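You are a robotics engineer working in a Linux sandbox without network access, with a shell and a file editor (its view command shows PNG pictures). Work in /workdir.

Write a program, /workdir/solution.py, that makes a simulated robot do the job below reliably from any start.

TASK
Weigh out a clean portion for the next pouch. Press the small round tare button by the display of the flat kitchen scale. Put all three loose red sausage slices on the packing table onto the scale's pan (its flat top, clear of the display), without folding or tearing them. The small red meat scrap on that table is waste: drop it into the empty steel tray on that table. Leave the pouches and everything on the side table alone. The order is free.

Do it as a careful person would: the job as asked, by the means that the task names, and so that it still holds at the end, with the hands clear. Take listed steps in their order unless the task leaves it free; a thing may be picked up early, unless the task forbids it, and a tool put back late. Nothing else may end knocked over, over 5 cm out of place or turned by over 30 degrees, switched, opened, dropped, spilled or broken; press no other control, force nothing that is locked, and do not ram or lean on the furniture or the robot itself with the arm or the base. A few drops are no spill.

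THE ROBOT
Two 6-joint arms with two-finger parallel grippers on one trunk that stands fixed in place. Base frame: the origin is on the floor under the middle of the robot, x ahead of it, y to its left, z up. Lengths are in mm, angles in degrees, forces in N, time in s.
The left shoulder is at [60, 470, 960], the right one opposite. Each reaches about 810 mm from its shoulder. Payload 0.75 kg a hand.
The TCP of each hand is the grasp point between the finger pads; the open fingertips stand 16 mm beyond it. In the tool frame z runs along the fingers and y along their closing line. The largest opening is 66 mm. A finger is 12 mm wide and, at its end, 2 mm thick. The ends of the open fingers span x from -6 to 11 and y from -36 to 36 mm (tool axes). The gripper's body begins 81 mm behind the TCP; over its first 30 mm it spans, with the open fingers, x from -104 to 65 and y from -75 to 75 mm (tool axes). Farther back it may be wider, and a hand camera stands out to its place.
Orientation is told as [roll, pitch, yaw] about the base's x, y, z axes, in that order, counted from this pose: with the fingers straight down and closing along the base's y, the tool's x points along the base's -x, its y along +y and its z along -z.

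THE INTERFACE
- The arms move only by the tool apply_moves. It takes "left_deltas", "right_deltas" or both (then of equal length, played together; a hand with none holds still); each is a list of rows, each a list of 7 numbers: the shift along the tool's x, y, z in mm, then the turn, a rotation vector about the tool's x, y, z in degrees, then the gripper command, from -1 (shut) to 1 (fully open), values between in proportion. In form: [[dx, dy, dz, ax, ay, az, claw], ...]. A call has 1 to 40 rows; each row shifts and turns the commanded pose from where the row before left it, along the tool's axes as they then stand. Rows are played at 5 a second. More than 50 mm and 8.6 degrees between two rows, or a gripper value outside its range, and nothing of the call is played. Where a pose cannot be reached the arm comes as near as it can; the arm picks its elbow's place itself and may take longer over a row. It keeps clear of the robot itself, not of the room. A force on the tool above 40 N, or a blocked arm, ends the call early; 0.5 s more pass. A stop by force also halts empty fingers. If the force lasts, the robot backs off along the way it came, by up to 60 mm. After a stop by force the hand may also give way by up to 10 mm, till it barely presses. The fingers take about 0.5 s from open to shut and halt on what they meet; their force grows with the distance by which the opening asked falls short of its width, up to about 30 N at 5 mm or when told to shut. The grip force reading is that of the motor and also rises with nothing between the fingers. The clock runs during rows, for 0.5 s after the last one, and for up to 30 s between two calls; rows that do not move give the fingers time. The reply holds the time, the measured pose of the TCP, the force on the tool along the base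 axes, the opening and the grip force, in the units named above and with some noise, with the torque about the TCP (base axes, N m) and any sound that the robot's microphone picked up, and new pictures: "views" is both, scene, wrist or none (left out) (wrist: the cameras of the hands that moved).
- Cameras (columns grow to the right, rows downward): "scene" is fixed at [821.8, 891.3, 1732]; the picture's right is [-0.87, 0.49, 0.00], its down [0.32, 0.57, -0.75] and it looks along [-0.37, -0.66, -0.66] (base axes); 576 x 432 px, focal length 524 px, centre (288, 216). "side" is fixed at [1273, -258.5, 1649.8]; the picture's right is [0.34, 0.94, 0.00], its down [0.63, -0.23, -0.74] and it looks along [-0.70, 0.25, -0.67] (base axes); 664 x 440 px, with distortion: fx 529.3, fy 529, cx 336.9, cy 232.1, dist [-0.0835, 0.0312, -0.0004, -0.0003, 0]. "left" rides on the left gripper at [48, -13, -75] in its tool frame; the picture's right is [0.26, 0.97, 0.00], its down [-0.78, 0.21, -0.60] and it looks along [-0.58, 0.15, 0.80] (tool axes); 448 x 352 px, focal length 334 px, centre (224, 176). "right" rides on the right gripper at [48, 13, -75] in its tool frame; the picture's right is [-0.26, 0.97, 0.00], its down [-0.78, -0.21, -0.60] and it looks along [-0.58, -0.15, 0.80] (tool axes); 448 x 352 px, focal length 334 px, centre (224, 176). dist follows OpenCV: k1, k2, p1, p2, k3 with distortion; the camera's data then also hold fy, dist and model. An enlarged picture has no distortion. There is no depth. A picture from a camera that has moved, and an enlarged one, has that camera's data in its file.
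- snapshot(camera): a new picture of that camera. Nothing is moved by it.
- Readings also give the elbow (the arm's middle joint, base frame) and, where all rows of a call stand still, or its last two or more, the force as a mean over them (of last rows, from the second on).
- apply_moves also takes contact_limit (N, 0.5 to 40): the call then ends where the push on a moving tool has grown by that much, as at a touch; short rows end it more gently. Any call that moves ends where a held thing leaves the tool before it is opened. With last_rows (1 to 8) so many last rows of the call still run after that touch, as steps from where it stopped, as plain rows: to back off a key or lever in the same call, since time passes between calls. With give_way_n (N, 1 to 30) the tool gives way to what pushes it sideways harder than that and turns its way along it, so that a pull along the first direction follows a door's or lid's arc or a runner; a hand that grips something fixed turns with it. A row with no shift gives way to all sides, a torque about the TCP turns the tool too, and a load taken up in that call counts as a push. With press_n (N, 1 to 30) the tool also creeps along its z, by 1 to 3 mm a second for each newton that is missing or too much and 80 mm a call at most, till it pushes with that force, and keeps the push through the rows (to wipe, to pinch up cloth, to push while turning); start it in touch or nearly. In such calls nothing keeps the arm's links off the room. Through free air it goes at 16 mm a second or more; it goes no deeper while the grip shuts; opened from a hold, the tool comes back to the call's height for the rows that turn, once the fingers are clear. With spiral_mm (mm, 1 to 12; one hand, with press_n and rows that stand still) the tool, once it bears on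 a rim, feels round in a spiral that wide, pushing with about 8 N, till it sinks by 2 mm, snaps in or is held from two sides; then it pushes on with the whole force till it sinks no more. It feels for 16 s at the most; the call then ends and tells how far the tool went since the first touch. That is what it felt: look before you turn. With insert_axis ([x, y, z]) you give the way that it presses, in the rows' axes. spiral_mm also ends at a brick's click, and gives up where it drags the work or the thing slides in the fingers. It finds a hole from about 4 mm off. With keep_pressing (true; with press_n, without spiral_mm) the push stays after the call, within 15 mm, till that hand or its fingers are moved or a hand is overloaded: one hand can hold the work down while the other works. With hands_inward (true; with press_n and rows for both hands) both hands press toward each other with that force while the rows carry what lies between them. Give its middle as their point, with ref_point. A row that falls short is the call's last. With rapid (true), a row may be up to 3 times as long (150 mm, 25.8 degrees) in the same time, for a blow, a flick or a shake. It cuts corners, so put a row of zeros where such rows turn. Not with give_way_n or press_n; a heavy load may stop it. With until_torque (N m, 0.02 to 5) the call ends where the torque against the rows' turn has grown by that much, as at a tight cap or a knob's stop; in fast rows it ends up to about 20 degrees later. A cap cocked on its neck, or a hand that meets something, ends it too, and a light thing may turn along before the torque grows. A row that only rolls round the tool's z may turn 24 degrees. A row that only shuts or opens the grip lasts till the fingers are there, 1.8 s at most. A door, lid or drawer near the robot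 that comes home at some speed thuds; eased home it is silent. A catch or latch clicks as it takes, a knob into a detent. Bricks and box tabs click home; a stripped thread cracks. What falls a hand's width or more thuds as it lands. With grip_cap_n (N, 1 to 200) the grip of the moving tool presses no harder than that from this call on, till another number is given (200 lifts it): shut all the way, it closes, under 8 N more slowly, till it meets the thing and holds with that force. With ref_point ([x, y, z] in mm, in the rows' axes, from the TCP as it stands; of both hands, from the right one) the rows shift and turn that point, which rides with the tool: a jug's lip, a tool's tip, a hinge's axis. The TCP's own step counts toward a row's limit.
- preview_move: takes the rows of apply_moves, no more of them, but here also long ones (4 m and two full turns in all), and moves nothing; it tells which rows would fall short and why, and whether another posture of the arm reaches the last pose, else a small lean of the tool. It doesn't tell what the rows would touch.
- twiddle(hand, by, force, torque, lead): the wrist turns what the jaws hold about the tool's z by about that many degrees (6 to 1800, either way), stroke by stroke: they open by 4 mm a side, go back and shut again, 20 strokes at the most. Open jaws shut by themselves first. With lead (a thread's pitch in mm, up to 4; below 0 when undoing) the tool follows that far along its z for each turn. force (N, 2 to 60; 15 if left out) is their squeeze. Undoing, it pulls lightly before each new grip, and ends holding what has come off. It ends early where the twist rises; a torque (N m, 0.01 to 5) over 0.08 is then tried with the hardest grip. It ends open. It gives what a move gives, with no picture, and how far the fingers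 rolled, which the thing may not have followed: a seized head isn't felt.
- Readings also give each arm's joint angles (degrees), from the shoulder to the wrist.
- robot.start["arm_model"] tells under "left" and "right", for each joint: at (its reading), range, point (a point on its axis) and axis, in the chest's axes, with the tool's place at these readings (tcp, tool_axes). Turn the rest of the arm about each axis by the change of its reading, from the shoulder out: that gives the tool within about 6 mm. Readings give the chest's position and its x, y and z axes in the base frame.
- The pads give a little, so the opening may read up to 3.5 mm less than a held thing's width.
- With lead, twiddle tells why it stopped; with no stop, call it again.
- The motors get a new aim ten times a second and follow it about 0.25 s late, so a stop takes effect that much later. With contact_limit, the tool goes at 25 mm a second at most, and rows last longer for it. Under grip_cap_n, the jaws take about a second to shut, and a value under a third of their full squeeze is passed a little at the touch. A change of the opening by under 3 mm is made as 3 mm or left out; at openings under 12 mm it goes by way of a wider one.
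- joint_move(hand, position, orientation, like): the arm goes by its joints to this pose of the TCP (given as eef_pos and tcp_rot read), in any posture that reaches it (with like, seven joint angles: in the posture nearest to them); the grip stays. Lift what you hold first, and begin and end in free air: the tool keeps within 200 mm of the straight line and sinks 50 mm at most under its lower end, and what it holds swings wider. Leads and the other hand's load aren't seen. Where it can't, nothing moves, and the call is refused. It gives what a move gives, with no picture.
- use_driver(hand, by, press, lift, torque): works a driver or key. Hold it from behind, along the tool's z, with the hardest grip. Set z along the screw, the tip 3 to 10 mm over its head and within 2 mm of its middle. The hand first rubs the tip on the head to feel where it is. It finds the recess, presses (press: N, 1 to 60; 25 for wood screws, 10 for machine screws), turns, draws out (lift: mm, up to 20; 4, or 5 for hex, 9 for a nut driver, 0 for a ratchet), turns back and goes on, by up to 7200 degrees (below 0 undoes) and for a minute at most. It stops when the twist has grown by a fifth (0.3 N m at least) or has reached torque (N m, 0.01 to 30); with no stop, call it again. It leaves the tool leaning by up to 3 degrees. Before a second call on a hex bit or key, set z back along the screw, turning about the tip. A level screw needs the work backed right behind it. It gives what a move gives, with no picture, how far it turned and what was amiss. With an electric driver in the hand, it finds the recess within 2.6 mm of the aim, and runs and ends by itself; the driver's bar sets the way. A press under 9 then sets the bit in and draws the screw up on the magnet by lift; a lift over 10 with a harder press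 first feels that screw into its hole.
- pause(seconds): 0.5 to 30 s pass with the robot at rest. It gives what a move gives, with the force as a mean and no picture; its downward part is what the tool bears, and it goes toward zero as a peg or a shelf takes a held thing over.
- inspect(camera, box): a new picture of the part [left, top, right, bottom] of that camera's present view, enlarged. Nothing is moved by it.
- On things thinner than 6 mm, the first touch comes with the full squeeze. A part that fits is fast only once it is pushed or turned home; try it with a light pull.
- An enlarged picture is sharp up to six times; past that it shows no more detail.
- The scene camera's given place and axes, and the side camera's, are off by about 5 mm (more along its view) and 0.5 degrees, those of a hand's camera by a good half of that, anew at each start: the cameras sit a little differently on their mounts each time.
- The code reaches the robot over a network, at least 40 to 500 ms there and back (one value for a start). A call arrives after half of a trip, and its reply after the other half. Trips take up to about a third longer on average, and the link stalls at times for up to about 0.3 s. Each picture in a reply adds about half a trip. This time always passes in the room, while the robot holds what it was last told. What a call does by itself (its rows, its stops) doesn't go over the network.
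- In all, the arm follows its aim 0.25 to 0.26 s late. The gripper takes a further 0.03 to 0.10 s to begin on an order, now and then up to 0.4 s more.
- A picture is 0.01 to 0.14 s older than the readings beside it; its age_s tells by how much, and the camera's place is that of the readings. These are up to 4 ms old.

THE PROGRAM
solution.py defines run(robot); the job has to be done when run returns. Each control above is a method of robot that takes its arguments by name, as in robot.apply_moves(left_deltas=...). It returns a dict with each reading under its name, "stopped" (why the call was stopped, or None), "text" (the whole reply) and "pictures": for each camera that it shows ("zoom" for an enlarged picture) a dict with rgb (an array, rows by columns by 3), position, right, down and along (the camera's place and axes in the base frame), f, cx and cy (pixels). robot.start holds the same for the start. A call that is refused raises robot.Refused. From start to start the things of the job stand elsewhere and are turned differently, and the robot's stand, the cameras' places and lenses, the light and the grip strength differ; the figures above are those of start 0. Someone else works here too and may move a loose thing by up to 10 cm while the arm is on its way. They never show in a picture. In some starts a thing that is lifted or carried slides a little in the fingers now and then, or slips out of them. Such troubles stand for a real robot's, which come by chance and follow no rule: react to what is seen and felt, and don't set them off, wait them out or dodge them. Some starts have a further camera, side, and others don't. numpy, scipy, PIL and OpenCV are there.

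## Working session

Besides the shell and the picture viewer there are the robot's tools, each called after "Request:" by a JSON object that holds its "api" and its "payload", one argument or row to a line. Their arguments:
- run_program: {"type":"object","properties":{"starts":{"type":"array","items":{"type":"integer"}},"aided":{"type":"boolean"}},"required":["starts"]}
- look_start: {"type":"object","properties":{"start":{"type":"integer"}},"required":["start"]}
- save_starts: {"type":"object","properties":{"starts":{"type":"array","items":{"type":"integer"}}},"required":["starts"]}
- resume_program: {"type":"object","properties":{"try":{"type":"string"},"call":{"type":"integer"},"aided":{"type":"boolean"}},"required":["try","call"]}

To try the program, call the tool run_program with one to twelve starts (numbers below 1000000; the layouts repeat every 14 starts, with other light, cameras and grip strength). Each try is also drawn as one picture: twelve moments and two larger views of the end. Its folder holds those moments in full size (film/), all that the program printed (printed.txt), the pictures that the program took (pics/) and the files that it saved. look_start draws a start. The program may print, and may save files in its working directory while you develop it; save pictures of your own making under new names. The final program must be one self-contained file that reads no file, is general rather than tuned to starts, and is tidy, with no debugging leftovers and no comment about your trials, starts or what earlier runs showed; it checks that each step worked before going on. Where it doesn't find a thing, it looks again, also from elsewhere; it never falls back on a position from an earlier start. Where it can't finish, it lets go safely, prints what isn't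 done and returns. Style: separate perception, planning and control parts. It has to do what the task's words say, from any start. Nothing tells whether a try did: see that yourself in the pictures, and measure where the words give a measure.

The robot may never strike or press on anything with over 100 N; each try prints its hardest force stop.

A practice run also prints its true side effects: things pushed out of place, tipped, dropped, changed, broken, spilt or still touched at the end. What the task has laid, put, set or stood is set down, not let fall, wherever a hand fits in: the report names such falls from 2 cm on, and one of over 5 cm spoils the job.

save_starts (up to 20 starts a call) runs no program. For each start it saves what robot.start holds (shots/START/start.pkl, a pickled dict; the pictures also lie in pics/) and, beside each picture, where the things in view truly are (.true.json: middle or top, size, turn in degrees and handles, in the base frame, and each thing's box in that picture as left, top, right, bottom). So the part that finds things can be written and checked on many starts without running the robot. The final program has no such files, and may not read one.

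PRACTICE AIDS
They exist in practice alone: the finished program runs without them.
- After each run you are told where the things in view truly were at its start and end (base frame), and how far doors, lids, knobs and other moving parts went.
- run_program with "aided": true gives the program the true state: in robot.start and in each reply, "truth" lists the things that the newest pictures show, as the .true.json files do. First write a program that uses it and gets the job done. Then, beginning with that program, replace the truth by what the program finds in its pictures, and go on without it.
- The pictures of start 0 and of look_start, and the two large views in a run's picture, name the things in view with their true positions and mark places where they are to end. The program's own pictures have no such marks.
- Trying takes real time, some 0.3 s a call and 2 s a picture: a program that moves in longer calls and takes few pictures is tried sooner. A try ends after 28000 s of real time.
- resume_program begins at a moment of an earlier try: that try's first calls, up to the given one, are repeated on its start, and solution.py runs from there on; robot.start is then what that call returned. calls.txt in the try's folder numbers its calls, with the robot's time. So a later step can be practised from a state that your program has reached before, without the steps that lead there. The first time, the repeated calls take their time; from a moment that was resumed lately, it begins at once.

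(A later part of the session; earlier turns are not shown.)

```bash
cd /workdir && cat src/f_control.py; cat devtail.py; cat lg.py; cat why.py; cat dev.py
```

```text
# ------------------------------------------------------------------------------------------------
# Control
# ------------------------------------------------------------------------------------------------

class Arm:
    """One soft arm. Every move is the difference between the wanted pose and the one that is read."""

    def __init__(self, robot, hand):
        self.robot, self.hand, self.reply = robot, hand, robot.start
        self.opening = FULL_OPENING
        self.error = np.zeros(3)  # from the tool's turn as read to its true turn
        self.table = TABLE_Z      # where this arm's readings put the table top
        self.mount_shifts = []
        self.sinking_forces = []  # upward force readings while sinking through free air
        self.overshoot = 0.0      # how far the command lies below what the fingertips touch
        self.lost_hold = False    # whether the fingers are known to be empty
        self.home = self.tip, self.tool
        self.view()

    def read(self, name):
        return np.array(self.reply[f"{self.hand}_{name}"], float)

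    @property
    def tool_as_read(self):
        return Rotation.from_euler("xyz", self.read("tcp_rot"), degrees=True).as_matrix() @ tool_axes(0, 0)

    @property
    def tool(self):
        return turn(self.error) @ self.tool_as_read

    @property
    def tip(self):
        """The middle of the fingertips, at the height of their lower corner."""
        return self.read("eef_pos") + tip_offset(self.tool)

    @property
    def push(self):
        """The upward force beyond what the joints' friction shows when sinking freely."""
        return self.read("contact_force")[2] - max(self.sinking_forces[-5:] + [6.0])

    def view(self):
        """The hand's picture that came with the last reply, else a new one."""
        reply = self.reply
        if self.hand not in reply["pictures"]:
            reply = self.robot.snapshot(camera=self.hand)
            self.reply = {**self.reply, **reply}
        view = HandView(reply["pictures"][self.hand], self.read("eef_pos"), self.tool_as_read,
                        float(self.read("gripper_width")))
        if view.opening > FULL_OPENING - 2 and len(self.mount_shifts) < 5:
            shift = find_mount_shift(view)
            self.mount_shifts += [] if shift is None else [shift]
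        return view.mounted(np.median(self.mount_shifts or [np.zeros(3)], axis=0)).corrected(self.error)

    def play(self, shift, rotation, speed=30.0, rest=0, **options):
        """Shifts the TCP (base axes) and turns the tool (tool axes) along a straight path."""
        count = int(np.ceil(max(np.linalg.norm(shift) / speed, np.linalg.norm(rotation) / 6, 1)))
        claw = float(np.clip(2 * self.opening / FULL_OPENING - 1, -1, 1))
        rows = [[*(shift / count) @ self.tool_as_read @ turn(rotation * i / count), *rotation / count, claw]
                for i in range(count)] + [[0, 0, 0, 0, 0, 0, claw]] * rest
        self.reply = self.robot.apply_moves(**{f"{self.hand}_deltas": np.array(rows, float).tolist()}, **options)
        if self.reply.get("stopped"):
            self.lost_hold = "force" not in self.reply["stopped"]
            raise Trouble(f"the move was stopped: {self.reply['stopped']}")
        if any("out of reach" in key for key in self.reply):
            raise OutOfReach("the arm fell short of a pose")

    def move(self, tip, tool, speed=30.0, **options):
        self.overshoot = 0.0
        self.play(tip - tip_offset(tool) - self.read("eef_pos"), turn_between(self.tool, tool), speed, **options)

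    def settle(self, tip, tool, tolerance=1.5):
        """Repeats a move until the joints' slack is taken up."""
        for _ in range(4):
            if distance(self.tip, tip) < tolerance and np.linalg.norm(turn_between(self.tool, tool)) < 1.5:
                return
            self.move(at_height(tip, min(tip[2], self.tip[2] - 0.5)), tool)

    def grip(self, opening, **options):
        self.opening = opening
        self.play(np.zeros(3), np.zeros(3), rest=1, **options)

    def shoulder_up(self, angle, drop=0.0):
        """Turns the command about the shoulder alone, which takes up that joint's slack without moving."""
        arm = self.read("eef_pos") - SHOULDER[self.hand]
        axis = np.cross(arm, UP) / np.hypot(*arm[:2])
        self.play(turn(axis * angle) @ arm - arm - UP * drop, axis * angle @ self.tool_as_read)

    def ease(self):
        """Takes the load off what the fingertips touch, so that the fingers can move."""
        self.shoulder_up(1.2, -self.overshoot)
        self.overshoot = 0.0

    def rise(self, z, speed=30.0):
        """Straight up to a height; the arm lags, so the rest is made up for."""
        place, tool = self.tip, self.tool
        for _ in range(4):
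            if self.tip[2] > z - 3:
                return
            self.move(at_height(place, z + self.overshoot), tool, speed)

    def travel(self, tip, tool, **options):
        """Goes to a pose in free air, over the things on the table, and arrives sinking."""
        if self.tip[2] < self.table + 90:
            self.rise(self.table + 120)
        self.opening = FULL_OPENING
        if abs(wrist_roll(self.hand, tip, tool) - wrist_roll(self.hand, self.tip, self.tool)) > 100:
            self.move(self.tip, tool_axes(bearing(self.hand, self.tip), 5))
        self.move(tip + UP * 30, tool)
        if self.tip[2] < tip[2] + 20:
            self.move(tip + UP * 30, tool)
        self.move(tip, tool, **options)
        self.sinking_forces = [self.read("contact_force")[2]]

    def sink(self, place, tool, drop):
        """One step down over a place. True if the fingertips bear on something."""
        before = self.tip
        aside = (place[:2] - before[:2]) * (self.overshoot < 2.5)
        overshoot = self.overshoot
        self.move(at_height(before[:2] + aside, before[2] - drop), tool if overshoot < 2.5 else self.tool, speed=8.0)
        short = drop - (before[2] - self.tip[2])
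        if short < 0.3 * drop and self.push < 3.5:
            self.sinking_forces.append(self.read("contact_force")[2])
        self.overshoot = max(0.0, overshoot + short) if self.push > 2 else 0.0
        return self.push > 4.5 and self.overshoot > 1.0 or self.push > 15

    def descend(self, place, tool, expected=None):
        """Lowers the fingertips to a place, in short steps near an expected surface. True on a touch."""
        careful = -np.inf if expected is None else expected + 5
        for _ in range(40):
            left = self.tip[2] - place[2]
            if left < 1:
                return False
            if self.sink(place, tool, min(left, np.clip(self.tip[2] - careful, 2.0, 8.0))):
                return True
        raise Trouble("the arm does not come down")

    def carry(self, tip, tool):
        """Moves at a steady low height, in short legs that each make up for the arm's sag."""
        start, start_tool = self.tip, self.tool
        rotation = turn_between(start_tool, tool)
        legs = int(np.ceil(max(distance(start, tip) / 22, np.linalg.norm(rotation) / 12, 1)))
        for part in np.arange(1, legs + 1) / legs:
            self.move(at_height(start + part * (tip - start), tip[2]), start_tool @ turn(rotation * part), speed=12.0)


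def tip_offset(tool):
    return tool @ TIP - UP * TIP_HALF_WIDTH * abs(tool[2, 0])




# ---- development harness (not part of the final program) ----
import pickle, traceback, functools
_plain_run = run
def _out(*a):
    with open('out.txt', 'a') as f:
        print(*a, file=f)
class _Proxy:
    def __init__(s, r):
        s._r, s.start, s.Refused, s.log = r, r.start, r.Refused, [('start', None, r.start)]
    def __getattr__(s, n):
        def f(**k):
            import sys
            fr, names = sys._getframe(1), []
            while fr and len(names) < 5:
                names.append(fr.f_code.co_name); fr = fr.f_back
            tag = '<'.join(x for x in names if x not in ('play', 'attempt', 'run', '_plain_run', 'w'))
            o = getattr(s._r, n)(**k); s.log.append((tag, k, o))
            h = 'left' if 'left_deltas' in k or k.get('camera') == 'left' else 'right'
            d = np.sum(k.get(h + '_deltas', [[0] * 7]), axis=0)[:6].round(1)
            ex = {a: b for a, b in o.items() if a not in s.start and a != 'truth' and 'mean' not in a and 'allow' not in a}
            tr = [(t['centre'], t.get('top_z'), [c[2] for c in t.get('corners', [])]) for t in o.get('truth', []) if t['name'] in ('loose sausage slice', 'sausage scrap') and o['pictures'] and h + '_eef_pos' in o and distance(t['centre'], o[h + '_eef_pos']) < 45]
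            _out(len(s.log) - 1, tag[:44], o.get('clock'), h[0], d, o.get(h + '_eef_pos'), o.get(h + '_tcp_rot'), 'F', o.get(h + '_contact_force'), 'w', o.get(h + '_gripper_width'), o.get(h + '_grip_force'), o.get('stopped') or '', ex or '', 'PIC' if o.get('pictures') else '', tr or '')
            return o
        return f
def _fmt(x):
    if isinstance(x, (tuple, list)): return '(' + ' '.join(map(_fmt, x)) + ')'
    if isinstance(x, Patch): return f'Patch{x.centre.round(1)} {x.length:.1f}x{x.width:.1f} a{x.angle:.0f} z{x.z:.1f}'
    if isinstance(x, Frame): return f'Frame{x.origin.round(1)} {x.angle:.1f}'
    if isinstance(x, Grasp): return f'Grasp y{x.yaw:.0f} l{x.lean:.0f} o{x.opening:.0f}'
    if isinstance(x, (float, np.floating)): return f'{x:.2f}'
    return str(np.round(x, 1)) if isinstance(x, np.ndarray) else str(x)
def _trace(f, name):
    def w(*a, **k):
        r = f(*a, **k); _out('   #', name, _fmt(r)); return r
    return w
for _n in 'find_scale fit_scale find_tray fit_tray fit_tilt shift_between held_slope plan_grasp plan_slot'.split():
    globals()[_n] = _trace(globals()[_n], _n)
Job.sight = _trace(Job.sight, 'sight')
def run(robot):
    np.set_printoptions(suppress=True, linewidth=200)
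    p = _Proxy(robot)
    global print
    import builtins
    def print(*a, **k):
        builtins.print(*a, **k)
        if not k: _out('   !!', *a)
    try:
        _plain_run(p)
    except Exception:
        _out(traceback.format_exc()); builtins.print(traceback.format_exc()[-600:])
    pickle.dump(p.log, open('log.pkl', 'wb'))
import sys,re
r,a,b=sys.argv[1],int(sys.argv[2]),int(sys.argv[3]); on=False
for l in open(f'runs/{r}/out.txt'):
    m=re.match(r'(\d+) ',l)
    if m: on=a<=int(m[1])<=b
    if on:
        l=l.replace("None r [0 0 0 0 0 0] None None F None w None None  {'taken': ''}",'').replace("None l [0 0 0 0 0 0] None None F None w None None  {'taken': ''}",'').replace('move<','').replace(', ',' ')
        print(re.sub(r' +',' ',l.rstrip())[:190])
"""why.py RUN... : the pictures just before each trouble"""
from dev import *
import re
ims=[]; mx=int(os.environ.get('MAX',4))
for r in sys.argv[1:]:
    L=log(r); lines=open(f'runs/{r}/out.txt').read().splitlines(); last=None; n=0
    for k,l in enumerate(lines):
        m=re.match(r'(\d+) ',l)
        if m and ('left' in L[int(m[1])][2].get('pictures',{}) or 'right' in L[int(m[1])][2].get('pictures',{})): last=int(m[1])
        if l.startswith('   !!') and 'one:' not in l and n<mx:
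            n+=1; print(r,last,l)
            v=view_at(L,last); ims.append(draw(v,label=f'{r[4:]} {last} {l[6:40]}'))
            for p in S.red_patches(v,853.5): print('     ',p.centre,f'{p.length:.0f}x{p.width:.0f} whole {p.whole} rag {p.raggedness:.3f} sol {p.solidity:.2f}')
montage(ims,4,'v/a.png',1)
import sys,glob,os,types
from show import *
np.set_printoptions(suppress=True,precision=1,linewidth=200)
def build():
    src=''.join(open(f).read() for f in sorted(glob.glob('/workdir/src/*.py')))
    m=types.ModuleType('S'); sys.modules['S']=m; exec(compile(src,'S','exec'),m.__dict__); return m
S=build()
def hv(o,h): return S.HandView(o['pictures'][h],np.array(o[h+'_eef_pos']),rmat(o[h+'_tcp_rot']),o[h+'_gripper_width'])
R10=[f'010_start{s}' for s in (1,2,5,6,7,10,12,22)]
def ent(r,i):
    e=log(r)[i]; return e[-1] if isinstance(e,(tuple,list)) else e
def view_at(L,i,h=None):
    """hand view of call i, taking readings from the last call that has them"""
    o=L[i][-1] if isinstance(L[i],(tuple,list)) else L[i]
    h=h or [k for k in o['pictures'] if k in ('left','right')][0]
    j=i
    while h+'_eef_pos' not in (L[j][-1] if isinstance(L[j],(tuple,list)) else L[j]): j-=1
    q=dict(L[j][-1] if isinstance(L[j],(tuple,list)) else L[j]); q['pictures']=o['pictures']
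    return hv(q,h).mounted(np.zeros(3))
def draw(v,z=853.5,label=''):
    im=np.clip(v.rgb*1.3,0,255).astype(np.uint8).copy()
    for p in S.red_patches(v,z):
        c=(0,255,0) if p.is_slice and p.whole else (0,255,255) if p.is_scrap and p.whole else (255,255,0)
        cv2.polylines(im,[np.int32(p.pixels*8)],True,c,1,cv2.LINE_AA,3)
    cv2.putText(im,label,(4,14),0,0.5,(255,255,0),1)
    return im
```

```bash
cd /workdir && cat src/g_job.py
```

```text
# ------------------------------------------------------------------------------------------------
# The job
# ------------------------------------------------------------------------------------------------

class Job:
    def __init__(self, robot):
        self.robot = robot
        self.arms = {hand: Arm(robot, hand) for hand in SHOULDER}
        self.cameras = [name for name in robot.start["pictures"] if name not in SHOULDER]
        self.scale = self.tray = None
        self.tried = []   # the grasps so far; one that failed is not repeated in the same way
        self.barren = []  # places where a closer look showed nothing
        self.regrips = 0  # how often the present slice did not come up level
        self.scrap_was_lifted = False

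    def attempt(self, what, step, tries):
        """Runs a step until it says it is done; after trouble the hands are raised and it starts afresh."""
        for _ in range(tries):
            try:
                if step():
                    return True
            except (Trouble, self.robot.Refused) as trouble:
                print(f"{what}: {trouble}")
                for arm in self.arms.values():
                    self.back_off(arm)
        return False

    def back_off(self, arm):
        for _ in range(2):
            with contextlib.suppress(Trouble, self.robot.Refused):
                if arm.tip[2] < arm.table + 90:
                    arm.rise(arm.table + 110)
                return

    def rest(self, *arms):
        """Takes arms, both by default, back to where they stood at the start."""
        for arm in arms or self.arms.values():
            if distance(arm.tip, arm.home[0]) > 40 or arm.tip[2] < arm.table + 120:
                arm.travel(*arm.home)
        return True

    # --- Looking ---

    def fixed_views(self):
        for camera in self.cameras:
            yield View(self.robot.snapshot(camera=camera)["pictures"][camera])

    def look(self, arm, place, height, aside=0.0, lean=0.0):
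        tip, tool = plan_look(arm.hand, place, height, aside, lean)
        for other in self.arms.values():
            if other is not arm and distance(other.tip, tip) < 300:
                self.rest(other)
        arm.travel(tip, tool, views="wrist")
        return arm.view()

    def search(self, near):
        """Views of the table, one at a time: the fixed cameras, then the hands, beginning near a place."""
        yield from self.fixed_views()
        places = [np.array([x, y, TABLE_Z]) for x in (380.0, 580.0) for y in np.arange(-350.0, 500.0, 165.0)]
        for height, lean in ((220, -12.5), (180, 7.5)):
            for place in sorted(places, key=lambda place: distance(place, near) + place[0]):
                with contextlib.suppress(OutOfReach):
                    yield self.look(self.arms[nearer_hand(place)], place, height, lean=lean)

    def find_places(self, find, near):
        """Where the first view that shows any of the wanted things puts them."""
        for view in self.search(near):
            places = [patch.centre for patch in find(view, TABLE_Z + SLICE_THICKNESS / 2)
                      if isinstance(view, HandView) or all(distance(patch.centre, old) > 15 for old in self.barren)]
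            if places:
                return places
        self.barren = []
        raise Unseen("it is nowhere to be seen")

    def locate_scale(self):
        """Finds the scale and measures it in a view from above, which is returned with the arm."""
        if self.scale is None:
            for view in self.search(near=(0, 0)):
                scale, score = find_scale(view, TABLE_Z + SCALE_HEIGHT)
                if score > 0.5:
                    self.scale = scale
                    break
            else:
                raise Unseen("no scale is to be seen")
        for _ in range(3):
            guess, self.scale = self.scale, None
            arm = self.arms[nearer_hand(guess.origin)]
            yaw = outward_yaw(arm.hand, guess.origin, guess.angle)
            aim = guess.origin - 40 * turn(UP * yaw)[:, 0]
            view = self.look(arm, aim, 185, aside=yaw - bearing(arm.hand, aim))
            scale, score = find_scale(view, arm.table + SCALE_HEIGHT)
            scale = scale if score > 0.45 else guess
            if distance(scale.origin, guess.origin) < 45:
                self.scale, change = fit_scale([view], scale)
                arm.error = arm.error + change
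                return arm, view.corrected(change)
            self.scale = scale
        raise Unseen("the scale does not stay in view")

    def locate_tray(self, views):
        """Takes the tray's place from the clearest of some views; keeps the old one if none is clear."""
        best_score = 0.6
        for count, view in enumerate(views, 1):
            tray, score = find_tray(view, TABLE_Z + TRAY_HEIGHT, self.scale)
            if score > best_score:
                self.tray, best_score = tray, score
            if best_score > 0.93 or best_score > 0.6 and count >= len(self.cameras):
                break
        if self.tray is None:
            raise Unseen("no tray is to be seen")

    # --- Tare ---

    def tare(self):
        arm, _ = self.locate_scale()
        scale, button = self.scale, self.scale.place(BUTTON_AT, BUTTON_HEIGHT)
        yaw = bearing(arm.hand, button)
        tool = tool_axes(yaw, least_lean(arm.hand, lambda tool: button + UP * 10, yaw, lowest=10.0))
        aim, views = (np.array(BUTTON_AT) + DISPLAY_AT) / 2, []
        for height in (130, 65):
            go = arm.move if views else arm.travel
            go(sight_line(arm.hand, tool, scale.place(aim), height), tool, views="wrist")
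            views.append(arm.view())
            found, score = find_scale(views[-1], scale.origin[2])
            if score > 0.45 and distance(found.origin, scale.origin) > 40:
                self.scale = found
                raise Trouble("the scale has been moved")
            scale, change = fit_scale(views, found if len(views) == 1 and score > 0.45 else scale,
                                      None if len(views) == 1 else change)
        arm.error = arm.error + change
        button = scale.place(BUTTON_AT, BUTTON_HEIGHT)
        over = button + at_height(turn(UP * yaw)[:2, 0] * (TIP_HALF_WIDTH - 1), 0.0)
        arm.opening = 0.0
        arm.move(over + UP * 35, tool)
        arm.settle(over + UP * 30, tool)
        clicked = self.press(arm, over, tool)
        arm.rise(button[2] + 60)
        if not clicked:
            raise Trouble("the button gave no click")
        return True

    @staticmethod
    def press(arm, button, tool):
        """Presses in short steps until the button has clicked and is fully down."""
        arm.descend(button + UP * 6, tool)
        clicked, enough = "click" in str(arm.reply.get("heard")), 27.0
        for _ in range(24):
            if arm.push > enough or arm.tip[2] < button[2] - 10:
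                break
            try:
                arm.sink(button, tool, 2.0)
            except Trouble:
                enough = -np.inf
            if not clicked and "click" in str(arm.reply.get("heard")):
                clicked, enough = True, min(enough, max(9.0, 1.8 * arm.push))
        return clicked

    # --- Picking up ---

    def obstacles(self, arm, patch, floor):
        """What stands around a thing, as outlines with their heights above the surface under it."""
        view = patch.view
        things = [(rim, RIM_HEIGHT) for rim in find_rims(view, at_height(patch.centre, arm.table + RIM_HEIGHT))]
        if self.tray is not None:
            tray = fit_tray(view, self.tray, patch.centre)
            things.append((tray.place(rounded_box(TRAY_HALF, TRAY_CORNER, 50)[0]), TRAY_HEIGHT))
        if self.scale is not None and floor == 0:
            things.append((self.scale.place(rounded_box(SCALE_HALF, SCALE_CORNER, 50)[0]), SCALE_HEIGHT))
        things += [(other.hull, floor + SLICE_THICKNESS) for other in red_patches(view, patch.z)
                   if other.length > 35 and distance(other.centre, patch.centre) > 8]
        return [(outline, height - floor) for outline, height in things]

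    def sight(self, arm, find, near, within):
        """The thing nearest to a place in the hand's view, outlined at the height where it lies, and that height."""
        patches = find(arm.view(), arm.table + SLICE_THICKNESS / 2)
        patch = min(patches, key=lambda patch: distance(patch.centre, near), default=None)
        if patch is None or distance(patch.centre, near) > within:
            raise Unseen("the thing is not where it was seen")
        floor = 0.0
        for _ in range(2 if self.scale is not None else 0):
            floor = support_height(patch.again(z=arm.table + max(floor, 9) + SLICE_THICKNESS / 2), self.scale)
        return patch.again(z=arm.table + floor + (2.5 if patch.is_scrap else SLICE_THICKNESS / 2)), floor

    def close_in(self, arm, find, patch, tool, heights):
        """Follows the line of sight down to a thing, which shows the tool's true tilt; gives all its sightings."""
        sightings = [patch]
        for height in heights:
            place = at_height(sightings[-1].centre, patch.z)
            arm.move(sight_line(arm.hand, tool, place, height), tool, views="wrist")
            sightings.append(self.sight(arm, find, place, 25 + patch.z - arm.table)[0].again(z=patch.z))
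        change = fit_tilt(sightings, arm.error)
        arm.error = arm.error + change
        return [sighting.again(change) for sighting in sightings]

    def survey(self, arm, find, place):
        """Looks at a thing from one side after another; gives it as seen from high up, and its height."""
        for aside, lean in VIEWPOINTS:
            with contextlib.suppress(Unseen, OutOfReach):
                self.look(arm, at_height(place, arm.table), LOOK_HEIGHT, aside, lean)
                patch, floor = self.sight(arm, find, place, 140)
                return self.close_in(arm, find, patch, arm.tool, [MIDDLE_HEIGHT - 25])[0], floor
        self.barren.append(place)
        raise Unseen("the thing is not where it was seen")

    def straddle(self, arm, find, place, lean_for):
        """Brings the open fingertips down on both sides of a thing; gives the thing and the grasp."""
        planned, floor = self.survey(arm, find, place)
        surface = arm.table + floor
        grasp = plan_grasp(arm.hand, planned, surface, self.obstacles(arm, planned, floor),
                           lean_for(planned), self.tried)
        self.tried.append(grasp)
        arm.travel(sight_line(arm.hand, grasp.tool, grasp.place, LOOK_HEIGHT), grasp.tool, views="wrist")
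        patch = self.sight(arm, find, grasp.place, 35)[0].again(z=planned.z)
        patch = self.close_in(arm, find, patch, grasp.tool, [MIDDLE_HEIGHT, NEAR_HEIGHT])[-1]
        if patch.is_slice:
            turned = wrap(patch.angle - planned.angle, 180)
            if abs(turned) > 12:
                raise Trouble("the slice has been turned")
            grasp.yaw += turned

        tool, arm.opening = grasp.tool, grasp.opening
        arm.move(at_height(patch.centre, surface + NEAR_HEIGHT - 8), tool)
        arm.settle(at_height(patch.centre, surface + NEAR_HEIGHT - 10), tool, 3.0)
        if arm.descend(at_height(patch.centre, surface + CHECK_HEIGHT), tool):
            raise Trouble("the hand met something on the way down")
        spot = self.centre_over(arm, patch, tool)
        leaning = 0 < floor < SCALE_HEIGHT
        touched = arm.descend(at_height(spot, surface - (4 if leaning else 12)), tool, expected=surface)
        if arm.tip[2] > surface + 8:
            raise Trouble("the fingers stand on something")
        if touched:
            if floor == 0 and abs(arm.tip[2] - TABLE_Z) < 5:
                arm.table = arm.tip[2]
            arm.ease()
        return patch, grasp

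    @staticmethod
    def centre_over(arm, patch, tool):
        """From just above a thing, looks where it lies between the fingers and goes there; gives that place."""
        for _ in range(3):
            shifts = [shift_between(patch, seen) for seen in red_patches(arm.view(), patch.z)
                      if distance(seen.centre, patch.centre) < patch.length / 2 + 8]
            shift = min((shift for shift in shifts if shift is not None), key=np.linalg.norm, default=None)
            if shift is None or np.linalg.norm(shift) > 14:
                raise Unseen("the thing is not between the fingers")
            spot = patch.centre + shift
            if distance(arm.tip, spot) < 3:
                break
            arm.settle(at_height(spot, arm.tip[2]), tool, 2.5)
        return spot

    def set_down(self, arm, opening, **options):
        """After trouble: lowers what the fingers still hold onto whatever is below, and opens them."""
        with contextlib.suppress(Trouble):
            if not arm.lost_hold:
                over_scale = self.scale is not None and self.scale.margin(arm.tip, SCALE_HALF) > -10
                arm.descend(at_height(arm.tip, arm.table + SCALE_HEIGHT * over_scale + 4), arm.tool)
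        arm.grip(opening, **options)

    # --- Slices ---

    def on_pan(self, patch):
        lifted = patch.again(z=self.scale.origin[2] + SLICE_THICKNESS / 2)
        return self.scale.margin(lifted.hull, PAN_HALF, PAN_AT) > -2

    def loose_slices(self, view, z):
        """The slices that are not on the pan. The fixed cameras can only tell those that lie well off it."""
        slices = find_slices(view, z)
        if isinstance(view, HandView):
            return [patch for patch in slices if not self.on_pan(patch)]
        return [patch for patch in slices if self.scale.margin(patch.centre, PAN_HALF, PAN_AT) < -15]

    def weigh(self):
        """Checks the pan and lays one more slice on it; True once all of them lie there."""
        arm, view = self.locate_scale()
        on_scale = [patch for patch in red_patches(view, self.scale.origin[2] + SLICE_THICKNESS / 2)
                    if patch.length > 42 and patch.width > 15 and self.scale.margin(patch.centre, SCALE_HALF) > 0]
        placed = [patch for patch in on_scale if self.on_pan(patch)]
        if len(placed) >= SLICE_COUNT:
            return True
        strays = [patch.centre for patch in on_scale if patch not in placed]
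        places = strays or self.find_places(self.loose_slices, self.scale.origin)
        place = min(places, key=lambda place: self.scale.local(place)[1])

        def slot_for(patch):
            slot, axis = plan_slot(self.scale, patch.length, patch.width, placed)
            yaw = outward_yaw(arm.hand, slot, axis)
            return slot, yaw, least_lean(arm.hand, lambda tool: slot + UP * 15, yaw)

        patch, grasp = self.straddle(arm, self.loose_slices, place, lambda patch: max(slot_for(patch)[2], 9.0))
        slot, yaw, lean = slot_for(patch)
        try:
            self.lay_on_pan(arm, patch, slot, tool_axes(yaw, max(grasp.lean, lean - 5)))
        except (Trouble, self.robot.Refused):
            self.set_down(arm, patch.width + 7)
            raise
        return False

    def lay_on_pan(self, arm, patch, slot, tool):
        """Pinches the slice between the fingertips, carries it low over the pan and sets it down."""
        pan = arm.table + SCALE_HEIGHT
        arm.grip(0.72 * patch.width)
        arm.shoulder_up(0.8)
        arm.rise(pan + 16, speed=8.0)
        if abs(self.slope_of_held(arm, patch)) > 25 and self.regrips < 2:
            self.regrips += 1
            raise Trouble("the slice did not come up level")
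        arm.shoulder_up(-1.5)
        arm.carry(at_height(slot, pan + 16), tool)
        arm.settle(at_height(slot, pan + 14), tool)
        self.slope_of_held(arm, patch)
        if arm.descend(at_height(slot, pan + 3), tool, expected=pan):
            arm.ease()
        arm.grip(patch.width + 7)
        self.regrips, arm.lost_hold = 0, True
        arm.shoulder_up(2.0)
        arm.rise(pan + 30, speed=10.0)

    @staticmethod
    def slope_of_held(arm, patch):
        slope = held_slope(arm.view(), patch.length)
        arm.lost_hold = slope is None
        if arm.lost_hold:
            raise Trouble("the slice is not in the fingers")
        return slope

    # --- Scrap ---

    def in_tray(self, patch):
        """Whether a thing is seen through the tray's opening."""
        return (self.tray.margin(patch.again(z=self.tray.origin[2]).centre, TRAY_HALF) > 0
                and self.tray.margin(patch.centre, TRAY_HALF) > 15)

    def loose_scraps(self, view, z):
        return [patch for patch in find_scraps(view, z) if not self.in_tray(patch)]

    def discard(self):
        """Brings the scrap to the tray; True once it is seen in there."""
        self.locate_tray(self.search(near=(0, 0)) if self.tray is None else self.fixed_views())
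        if self.scrap_was_lifted and self.tray_holds_scrap():
            return True
        places = self.find_places(self.loose_scraps, self.tray.origin)
        place = min(places, key=lambda place: distance(place, self.tray.origin))
        arm = self.arms[nearer_hand(place, self.tray.origin)]
        self.straddle(arm, self.loose_scraps, place, lambda patch: 0.0)
        try:
            self.drop_in_tray(arm)
        except (Trouble, self.robot.Refused):
            self.set_down(arm, 24.0, grip_cap_n=200)
            raise
        return False

    def drop_in_tray(self, arm):
        def check_hold():
            arm.lost_hold = arm.read("gripper_width") < 2.5
            if arm.lost_hold:
                raise Trouble("the scrap is not in the fingers")

        height = arm.table + TRAY_HEIGHT + 22
        arm.grip(0.0, grip_cap_n=9)
        arm.grip(0.0)
        check_hold()
        self.scrap_was_lifted = True
        arm.shoulder_up(0.8)
        arm.rise(height, speed=12.0)
        check_hold()
        self.locate_tray(self.fixed_views())
        if abs(wrist_roll(arm.hand, arm.tip, arm.tool)) > 90:
            arm.carry(at_height(arm.tip, height), tool_axes(bearing(arm.hand, arm.tip), 0))
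        spot = at_height(drop_point(arm.hand, self.tray), height)
        yaw = bearing(arm.hand, spot)
        tool = tool_axes(yaw, least_lean(arm.hand, lambda tool: spot, yaw))
        arm.carry(spot, tool)
        check_hold()
        arm.descend(at_height(spot, arm.table + 18), tool)
        arm.grip(30.0, grip_cap_n=200)

    def tray_holds_scrap(self):
        arm = self.arms[nearer_hand(self.tray.origin)]
        for aside, lean in VIEWPOINTS:
            with contextlib.suppress(OutOfReach):
                view = self.look(arm, at_height(self.tray.origin, arm.table), 190, aside / 2, lean)
                self.tray = fit_tray(view, self.tray, self.tray.origin)
                if any(self.in_tray(patch) for patch in find_scraps(view, arm.table + 6)):
                    return True
        return False


def run(robot):
    job = Job(robot)
    tared = job.attempt("tare", job.tare, 5)
    job.attempt("slices", job.weigh, 16)
    job.attempt("rest", job.rest, 2)
    discarded = job.attempt("scrap", job.discard, 10)
    job.attempt("rest", job.rest, 2)
    weighed = job.attempt("slices", job.weigh, 6)
    job.attempt("rest", job.rest, 2)
    parts = {"pressing the tare button": tared, "laying the slices on the pan": weighed,
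             "dropping the scrap into the tray": discarded}
    left = [part for part, done in parts.items() if not done]
    print("Not done: " + "; ".join(left) if left else "Done: tared, three slices on the pan, scrap in the tray.")
```

```bash
cd /workdir && python3 lg.py 015_start11 20 38; echo ....; python3 lg.py 015_start11 205 256; echo ....; python3 lg.py 015_start8 150 175
```

```text
20 sink<press<tare 25.5 l [ 1.2 2.3 1.6 -0.5 0.2 -0. ] [688.1 289.7 885.2] [-2.4 -23.6 -14.2] F [-8.8 1.5 1.1] w 0.0 24.4
21 sink<press<tare 26.4 l [ 0.8 1.3 1.8 -0.3 0. -0.1] [688.6 290.5 884.5] [-2.1 -23.8 -14.1] F [10.3 -4.1 7.5] w 0.0 24.2
22 sink<press<tare 27.2 l [ 1.1 0.4 1.7 0. 0.2 -0. ] [688.6 290.5 884.2] [-1.8 -23.8 -14.0] F [-4.0 -0.1 3.8] w 0.0 24.7 {'heard': 'click'}
23 sink<press<tare 28.0 l [1.1 0.4 1.7 0.4 0.2 0.1] [688.5 290.6 882.9] [-1.8 -23.9 -14.1] F [16.8 -5.0 8.9] w 0.0 24.6
24 sink<press<tare 28.8 l [ 1. 0.3 1.7 0.3 0.3 -0. ] [688.8 290.6 883.1] [-2.4 -23.9 -13.9] F [-15.8 4.0 3.5] w 0.0 23.8
25 sink<press<tare 29.6 l [ 1.3 0.2 1.6 -0.2 0.3 0.2] [688.6 290.7 883.2] [-2.2 -23.8 -14.1] F [-23.0 5.0 2.6] w 0.0 24.5
26 sink<press<tare 30.5 l [ 1.1 0.2 1.7 -0.1 0.2 -0. ] [688.6 290.7 883.2] [-2.2 -23.8 -14.1] F [-15.0 3.0 3.8] w 0.0 24.1
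27 sink<press<tare 31.3 l [ 1.1 0.2 1.7 -0.1 0.2 -0. ] [688.5 290.7 883.1] [-2.1 -23.8 -14.2] F [-5.1 1.4 8.6] w 0.0 24.5
28 sink<press<tare 32.1 l [ 1. 0.2 1.7 -0. 0.2 -0.1] [688.8 290.6 883.1] [-2.1 -23.5 -14.2] F [-25.2 5.8 5.7] w 0.0 24.5
29 sink<press<tare 33.0 l [ 1.3 0.2 1.6 -0. -0.1 -0.1] [688.7 290.6 883.0] [-2.1 -23.5 -14.2] F [6.8 -3.7 13.1] w 0.0 25.0
30 sink<press<tare 33.8 l [ 1.2 0.2 1.7 -0. -0.1 -0.1] [688.8 290.7 882.8] [-2.2 -23.5 -14.3] F [13.3 -6.4 17.7] w 0.0 24.5
31 rise<tare 35.0 l [-25.5 -2.2 -58.5 0. 0. 0. ] [684.7 293.7 912.9] [-1.6 -20.8 -14.3] F [-18.4 3.6 -6.4] w 0.0 24.8
32 rise<tare 36.0 l [-15.4 -2.7 -26.2 0.6 -2.7 0.1] [689.0 293.5 936.6] [-2.3 -22.6 -14.0] F [13.3 -4.5 0.0] w 0.0 24.5
33 rise<tare 37.0 l [-2.9 -3. -5.6 0. -0.9 0.3] [690.5 292.4 939.4] [-2.5 -23.2 -14.1] F [34.2 -8.2 3.9] w 0.0 24.7
34 rise<tare 37.8 l [-0.3 -2.2 -3.7 -0.2 -0.3 0.2] [688.5 289.6 943.4] [-2.2 -23.6 -14.3] F [35.6 -9.6 4.9] w 0.0 24.5
35 rise<travel<look 38.8 l [-18. -1.6 -41.2 0. 0. 0. ] [684.4 287.0 999.6] [-2.1 -25.7 -14.5] F [-15.1 3.8 -2.8] w 0.0 24.9 {'left hand out of reach approached as far as the arm can': 'row 2
 !! slices: the arm fell short of a pose
36 fixed_views<search<locate_scale<weigh PIC
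 # find_scale (Frame[610.4 226. 868. ] 357.0 0.68)
37 travel<look<locate_scale 42.1 l [ 192.7 -122.8 -157.5 -4.6 19.5 -13. ] [443.2 204.5 1088.4] [-0.2 -5.6 -1.7] F [18.2 -12.6 7.3] w 66.0 0.0
38 travel<look<locate_scale 42.9 l [ 5.3 1. -12.5 0.8 -0.2 -0.1] [435.8 207.7 1096.7] [-0.2 -5.2 -1.6] F [3.6 -2.2 -4.4] w 66.0 0.0
....
205 sink<descend<straddle 215.8 r [-1.1 -0.8 1.8 0. -0.1 -0. ] [373.7 -268.8 869.0] [-1.1 10.8 7.6] F [1.6 2.1 6.2] w 30.9 0.1
206 sink<descend<straddle 216.6 r [-0.8 -0.6 1.9 0.1 0.2 -0.1] [374.1 -269.2 867.8] [-1.1 10.8 7.6] F [1.8 2.1 5.1] w 30.9 0.1
207 sink<descend<straddle 217.4 r [-0.4 -0.1 2. 0.1 0.2 -0.1] [373.3 -269.9 864.2] [-1.3 11.4 8.1] F [-3.4 -1.6 3.6] w 30.9 0.1
208 sink<descend<straddle 218.3 r [-1.3 0.4 1.7 -0.2 -0.4 0.4] [374.4 -270.4 863.2] [-1.2 11.2 7.9] F [-0.7 0.0 4.3] w 30.9 0.0
209 sink<descend<straddle 219.2 r [-0.3 1.1 1.9 -0. -0.2 0.2] [374.8 -270.2 862.7] [-1.3 11.1 7.3] F [3.5 1.3 11.9] w 31.3 0.7
210 shoulder_up<ease<straddle<discard 220.0 r [ 0.1 0.6 -9.5 -0.5 -1.1 -0.1] [374.8 -270.0 862.8] [-1.4 10.7 7.1] F [7.8 3.0 3.2] w 31.3 0.9
211 grip<drop_in_tray<discard 222.0 r [0. 0. 0. 0. 0. 0.] [374.7 -268.7 862.9] [-1.3 10.5 7.2] F [4.0 0.3 3.5] w 9.2 19.3
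212 grip<drop_in_tray<discard 223.1 r [0. 0. 0. 0. 0. 0.] [374.7 -268.6 863.3] [-1.3 10.4 7.2] F [2.9 0.8 0.1] w 7.8 15.8
213 shoulder_up<drop_in_tray<discard 223.9 r [-0.2 0.4 -5.4 -0.3 -0.7 -0. ] [374.6 -268.6 863.5] [-1.2 10.4 7.3] F [11.5 6.8 -2.8] w 7.8 16.1
214 rise<drop_in_tray<discard 225.7 r [ 11.1 -1.3 -60.2 0. 0. 0. ] [374.2 -269.8 891.8] [-1.1 10.6 7.4] F [-1.9 0.3 -0.6] w 0.0 25.8 stopped in row 4 (right hand): the held thing left the to
215 grip<set_down<discard 226.9 r [0. 0. 0. 0. 0. 0.] [374.3 -269.8 891.8] [-1.0 10.6 7.5] F [-0.1 0.5 0.0] w 24.1 0.0
 !! scrap: the move was stopped: stopped in row 4 (right hand): the held thing left the tool; the commanded pose is now the measured one
216 rise<back_off 228.1 r [ 14.9 -1.4 -79.5 0. 0. 0. ] [373.1 -271.9 963.5] [-1.3 11.9 7.6] F [-0.8 -0.3 -7.7] w 24.1 0.1
217 rise<back_off 228.9 r [ 0.5 1.7 -9.4 -0.3 -1.3 0.1] [373.6 -271.3 972.7] [-1.4 10.6 7.0] F [2.0 0.3 -6.1] w 24.1 0.1
218 fixed_views<locate_tray<discard PIC
 # find_tray (Frame[ 666.5 -306.8 890. ] 162.0 0.97)
219 travel<look<tray_holds_scrap 231.8 r [-130.7 -70.9 -107.6 -0.1 -27.1 -7.1] [507.8 -313.5 1097.3] [-1.0 -17.2 14.7] F [-13.9 -4.1 -5.7] w 65.6 0.0
220 travel<look<tray_holds_scrap 232.8 r [ 7.3 -2.7 42.5 0.7 0.9 -0.1] [516.3 -315.2 1062.6] [-1.6 -17.5 14.9] F [1.5 1.6 6.8] w 65.6 0.0 PIC
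 # fit_tray Frame[ 630.5 -314.3 890. ] 162.0
221 travel<look<tray_holds_scrap 234.8 r [ 16.2 -52.3 -23.9 -4.5 6.1 -24.7] [519.3 -371.4 1077.9] [-3.1 -9.9 39.6] F [-12.8 -2.2 -6.8] w 65.6 0.0
222 travel<look<tray_holds_scrap 235.6 r [ 5.3 2.2 23.2 -0. -0.4 -0.4] [519.4 -371.9 1047.4] [-2.7 -9.1 40.0] F [14.7 3.6 5.2] w 65.6 0.0 PIC
 # fit_tray Frame[ 627.5 -324.8 890. ] 162.0
223 travel<look<tray_holds_scrap 237.5 r [-12.6 46.2 -37. 3.6 -1.3 25.8] [502.7 -326.1 1073.7] [-1.7 -10.8 14.1] F [0.6 -1.4 -8.6] w 65.6 0.1
224 travel<look<tray_holds_scrap 238.3 r [ -0.3 -0.8 -10.4 -0.1 -0.6 0.2] [500.9 -326.9 1083.8] [-1.7 -11.3 14.0] F [1.0 1.2 -7.3] w 65.6 0.0
225 travel<look<tray_holds_scrap 239.1 r [ 5.6 0.7 29.2 -0.1 -0.1 0.1] [502.8 -327.3 1062.1] [-1.7 -11.5 14.0] F [17.2 6.5 6.3] w 65.6 0.0 PIC
 # fit_tray Frame[ 623. -299.3 890. ] 162.0
226 travel<look<tray_holds_scrap 240.8 r [ 9.9 80.8 -27.5 3.9 -4.8 22.3] [476.3 -249.5 1088.8] [1.0 -17.6 -9.3] F [-10.1 -5.9 -8.6] w 65.6 0.0
227 travel<look<tray_holds_scrap 241.8 r [ 7.7 2.2 33.5 0.8 0.9 -0.4] [478.9 -246.9 1064.8] [0.4 -17.3 -9.3] F [1.9 0.8 6.7] w 65.6 0.0 PIC
 # fit_tray Frame[ 641. -300.8 890. ] 162.0
228 travel<look<tray_holds_scrap 243.7 r [ -0.9 -68.4 -20.3 -5.7 -1.8 -24. ] [477.6 -313.9 1069.0] [-2.5 -17.3 16.1] F [14.2 7.7 6.8] w 65.6 0.2
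229 travel<look<tray_holds_scrap 244.5 r [ -1.1 -1.6 -16.1 -0.7 -1.5 0.1] [474.2 -316.6 1082.0] [-1.6 -18.8 16.4] F [6.0 4.2 -1.5] w 65.6 0.0
230 travel<look<tray_holds_scrap 245.3 r [ 8.5 1.5 25.8 0.3 -0. 0.4] [474.2 -318.0 1061.9] [-1.6 -18.6 16.1] F [14.4 6.7 5.2] w 65.6 0.1 PIC
 # fit_tray Frame[ 626. -308.3 890. ] 162.0
231 fixed_views<search<find_places<discard PIC
232 travel<look<survey 247.7 r [139.3 82.7 -30.1 -1.7 14.7 -14.3] [309.5 -290.8 1056.1] [-3.2 -4.5 29.6] F [10.1 6.7 3.0] w 65.6 0.0
233 travel<look<survey 248.5 r [ 2.6 -1.4 28.1 -0.6 1.2 -0.5] [308.0 -292.6 1036.7] [-2.7 -4.2 30.1] F [-0.4 1.4 5.5] w 65.6 0.1 PIC
 # sight (Patch[ 370.3 -274.7] 9.6x7.9 a20 z849.5 0.00)
234 close_in<survey<straddle 249.8 r [-17.3 0.3 87.6 0. 0. 0. ] [330.8 -285.3 948.8] [-2.5 -4.1 30.1] F [0.9 0.7 5.6] w 65.6 0.0 PIC
235 rise<travel<look 250.9 r [ -2.5 -1.5 -34.2 0. 0. 0. ] [328.9 -286.6 971.1] [-2.8 -2.4 30.1] F [1.1 0.7 -8.6] w 65.6 0.1
236 rise<travel<look 251.8 r [ -2.8 -0.4 -11.9 -0.3 -1.7 0.1] [331.3 -284.7 981.9] [-2.6 -3.9 30.1] F [0.4 1.0 -8.2] w 65.6 0.0
237 travel<look<survey 254.2 r [ 31.5 -57.2 -73.8 -0.3 0.6 -50. ] [350.8 -345.4 1058.1] [-4.0 -0.8 80.0] F [0.7 0.8 -8.9] w 65.6 0.1
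238 travel<look<survey 255.2 r [ 0.7 0.5 30.1 0.2 0.7 -0.1] [354.7 -347.0 1040.2] [-5.2 -0.9 80.3] F [3.1 0.9 6.5] w 65.6 0.1 PIC
 # sight (Patch[ 360.8 -283.6] 15.5x9.6 a6 z849.5 0.00)
239 close_in<survey<straddle 256.7 r [-23. 26.4 87.9 0. 0. 0. ] [342.1 -321.0 950.4] [-5.5 -1.1 80.1] F [1.6 -0.3 7.5] w 65.6 0.1 PIC
 # sight (Patch[ 364.7 -274.9] 12.5x9.8 a5 z849.5 0.00)
 # fit_tilt [ 5.2 -2.5 -1.7]
 # fit_tray Frame[ 620. -306.8 890. ] 162.0
 # plan_grasp Grasp y-15 l-20 o29
240 rise<travel<straddle 258.1 r [ -0.6 -3.2 -33.3 0. 0. 0. ] [338.6 -320.4 972.7] [-4.2 0.1 80.1] F [1.1 1.2 -8.1] w 65.6 0.2
241 rise<travel<straddle 259.0 r [ 0. -4.4 -10.9 1.3 -1.2 0.1] [340.8 -320.8 984.2] [-5.4 -0.9 80.2] F [-0.2 1.9 -8.6] w 65.6 0.1
242 travel<straddle<discard 261.5 r [-0.4 -2.7 0.5 2.5 2.4 51.2] [344.9 -323.1 991.3] [-5.7 -5.0 29.2] F [-8.9 -5.2 -5.4] w 65.6 0.1
243 travel<straddle<discard 264.0 r [-32. 70.4 -71.8 -5. 25. 43.1] [371.3 -239.5 1057.0] [-5.5 16.4 -15.8] F [-14.0 -8.8 -8.1] w 65.6 0.0
244 travel<straddle<discard 264.8 r [-8. 1.4 28.5 -0.2 0.5 0.2] [371.3 -240.0 1029.2] [-5.6 16.9 -16.5] F [4.0 3.6 5.7] w 65.6 0.0 PIC
 # sight (Patch[ 372.3 -260.1] 16.7x9.2 a5 z849.5 0.00)
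245 close_in<straddle<discard 265.9 r [-20. 0.1 50.9 -0.1 -0.1 -0.4] [373.4 -245.7 977.8] [-4.9 16.8 -15.9] F [1.0 1.7 6.5] w 65.6 0.1 PIC
 # sight (Patch[ 370.8 -264.6] 16.5x9.7 a8 z849.5 0.00)
246 close_in<straddle<discard 267.0 r [-21.6 -6.8 51.7 0.5 0. 0.2] [377.0 -259.1 923.9] [-5.2 16.8 -16.3] F [0.6 1.9 4.9] w 65.6 0.1 PIC
 # sight (Patch[ 368.6 -269.5] 16.7x9.7 a12 z849.5 0.00)
 # fit_tilt [-4.9 1.9 -1. ]
247 straddle<discard 268.4 r [ -6.6 -18.2 11.7 -4.3 -0.6 -2.7] [373.7 -278.5 901.0] [-1.5 17.8 -13.8] F [14.4 7.2 -1.7] w 28.6 0.1
248 settle<straddle<discard 269.2 r [-1.2 0.3 -0. -1.4 -1.4 -0.3] [375.2 -278.3 901.4] [-0.2 16.3 -13.3] F [14.4 5.9 -1.9] w 28.6 0.2
249 sink<descend<straddle 270.2 r [-2. -0.2 7.8 -0.2 0.1 0.1] [375.7 -278.5 896.7] [0.4 15.7 -13.3] F [8.6 5.6 1.4] w 28.6 0.0
250 sink<descend<straddle 271.3 r [-1.5 -0.2 8. 0.4 0.7 0.1] [375.0 -278.4 893.5] [0.8 15.6 -13.2] F [4.2 3.0 4.3] w 28.6 0.0
251 sink<descend<straddle 272.3 r [-2.1 -0.2 7.8 0.8 0.8 0.2] [373.7 -278.9 885.2] [0.0 16.7 -13.4] F [-13.5 -6.1 -0.9] w 28.6 0.0
252 sink<descend<straddle 273.2 r [-3. 0.7 6.2 0. -0.3 0. ] [374.2 -278.7 884.7] [-0.1 16.6 -13.6] F [-3.9 -3.5 16.7] w 29.2 2.1
 !! scrap: the hand met something on the way down
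253 rise<back_off 274.6 r [ 26.9 -0.2 -90.1 0. 0. 0. ] [374.5 -278.3 957.6] [-1.2 17.5 -13.7] F [0.0 0.2 -7.6] w 28.6 0.1
254 rise<back_off 275.4 r [ 4.6 -0.8 -14. -1.1 -0.9 -0.1] [374.7 -277.3 972.8] [-0.4 16.9 -13.7] F [2.7 0.7 -6.2] w 28.6 0.0
255 fixed_views<locate_tray<discard PIC
 # find_tray (Frame[ 660.8 -305. 890. ] 162.0 0.96)
256 travel<look<tray_holds_scrap 278.5 r [-136.2 -33.5 -120.2 2.5 -29.9 -31.1] [514.0 -315.2 1097.4] [-1.3 -14.3 17.2] F [-15.3 -5.7 -7.4] w 65.6 0.0
....
150 sink<descend<straddle 194.8 l [ 0. -0.4 2. -0. 0.1 -0.1] [360.9 392.4 869.7] [-0.9 -3.7 -65.9] F [2.0 -1.3 6.9] w 41.1 0.1
151 sink<descend<straddle 195.8 l [-0.4 -0.2 2. -0. 0.1 -0.1] [361.3 392.1 867.0] [-0.9 -3.7 -65.8] F [3.2 0.5 7.0] w 41.1 0.2
152 sink<descend<straddle 196.9 l [ 0.1 -0.5 2. -0. 0.1 -0. ] [361.5 392.4 866.2] [-0.8 -3.7 -65.8] F [1.8 0.8 12.0] w 40.8 0.3
153 shoulder_up<ease<straddle<weigh 198.1 l [-1.7 1.4 -7.7 -0.9 -0.7 0.1] [361.2 392.3 866.2] [-0.9 -3.7 -65.8] F [4.1 -0.4 -2.5] w 41.1 0.1
 # plan_slot ([526.1 336.1 862.7] 0.23)
154 grip<lay_on_pan<weigh 200.5 l [0. 0. 0. 0. 0. 0.] [361.1 391.4 866.1] [-0.8 -3.8 -65.9] F [8.1 -2.8 -2.0] w 15.6 0.7
155 shoulder_up<lay_on_pan<weigh 201.6 l [-1.1 0.9 -4.3 -0.6 -0.5 0. ] [361.2 391.4 867.3] [-0.6 -3.9 -66.0] F [10.5 -2.2 -5.8] w 15.6 0.8
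156 rise<lay_on_pan<weigh 203.4 l [ -2.2 -0.3 -32.8 0. 0. 0. ] [357.3 392.2 896.8] [-0.9 -3.7 -66.2] F [-1.7 -0.8 -10.3] w 15.6 0.7
157 rise<lay_on_pan<weigh 204.5 l [-2.5 3.2 -3.3 -0.3 -0.2 -0.2] [361.6 391.3 901.2] [-0.4 -4.0 -66.1] F [-0.9 -0.8 -10.1] w 15.6 0.1
158 view<slope_of_held<lay_on_pan<weigh PIC
 # held_slope -6.00
159 shoulder_up<lay_on_pan<weigh 206.1 l [ 1.6 -1.2 8.1 1.2 0.9 -0.1] [362.1 392.0 901.7] [-0.4 -4.0 -65.9] F [-8.8 2.0 -2.4] w 15.6 0.1
160 carry<lay_on_pan<weigh 207.3 l [-15.3 15.5 2.5 -1.4 0.1 -8.1] [380.3 386.1 900.4] [0.0 -3.6 -57.4] F [-12.0 4.3 -0.4] w 15.6 0.0
161 carry<lay_on_pan<weigh 208.8 l [-20. 14.2 1.6 -1.8 -0.3 -7.6] [403.3 377.4 899.8] [1.3 -4.0 -49.8] F [-11.7 4.3 -0.1] w 18.6 0.0
162 carry<lay_on_pan<weigh 210.1 l [-18.8 11.1 1.2 -1.4 0.1 -8.1] [424.7 370.9 900.8] [2.2 -4.2 -41.9] F [-13.6 4.1 -1.2] w 18.6 0.1
163 carry<lay_on_pan<weigh 211.3 l [-19.8 7.4 2.4 -1.3 0.2 -8.3] [445.2 364.6 900.8] [3.0 -4.8 -33.5] F [-13.9 4.5 -2.3] w 18.6 0.0
164 carry<lay_on_pan<weigh 212.6 l [-21.1 3.9 2.6 -1.3 0.5 -7.9] [466.3 357.3 899.0] [3.6 -4.3 -25.4] F [-13.9 4.9 -1.2] w 18.6 0.1
165 carry<lay_on_pan<weigh 213.8 l [-21. 1.1 0.5 -1.4 -0.4 -8. ] [485.6 350.5 899.8] [4.2 -5.4 -17.3] F [-14.9 5.6 -2.2] w 18.6 0.0
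166 carry<lay_on_pan<weigh 215.1 l [-22.2 -1.7 1.6 -1.5 0.2 -7.9] [506.4 341.9 899.9] [5.2 -5.8 -9.8] F [-15.8 5.9 -2.1] w 18.6 0.1
167 carry<lay_on_pan<weigh 216.5 l [-21.3 -3.1 1.7 -1.2 0.1 -8.5] [528.0 336.4 900.7] [5.5 -6.4 -1.3] F [-17.9 6.9 -1.7] w 18.6 0.0
168 view<slope_of_held<lay_on_pan<weigh PIC
 # held_slope None
169 grip<set_down<weigh 218.5 l [0. 0. 0. 0. 0. 0.] [528.5 336.3 901.0] [5.4 -6.5 -1.1] F [-12.1 4.1 -0.9] w 31.5 0.1
 !! slices: the slice is not in the fingers
170 rise<back_off 219.9 l [ -8.5 7. -74.4 0. 0. 0. ] [528.3 336.4 956.7] [6.1 -4.6 -1.0] F [-0.4 0.4 -8.5] w 31.5 0.0
171 rise<back_off 221.0 l [ -1.8 2. -19.3 0.7 -1.9 -0.1] [528.8 336.3 976.6] [5.6 -6.0 -0.8] F [-1.2 -0.2 -8.4] w 31.5 0.1
172 travel<look<locate_scale 223.0 l [ 104.6 -67.2 -127.9 0.1 9.5 0.5] [419.3 258.9 1092.4] [6.0 2.4 -0.5] F [0.6 0.5 -7.5] w 65.7 0.0
173 travel<look<locate_scale 224.1 l [-0.8 -3.6 28.4 0.6 1.1 -0.1] [417.7 254.8 1071.4] [5.2 3.2 -0.8] F [18.1 -12.1 8.2] w 65.7 0.0 PIC
 # find_scale (Frame[580.4 285.9 866.9] 2.0 0.76)
 # fit_scale (Frame[546.5 287.9 862.3] 1.6 [ 1.2 5. -0. ])
174 fixed_views<search<find_places<weigh PIC
175 travel<look<survey 227.6 l [140.8 111.8 25.1 0.3 -4.8 14.2] [288.3 386.3 1062.6] [4.0 -1.0 -15.1] F [8.9 -5.6 8.0] w 65.7 0.1
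```

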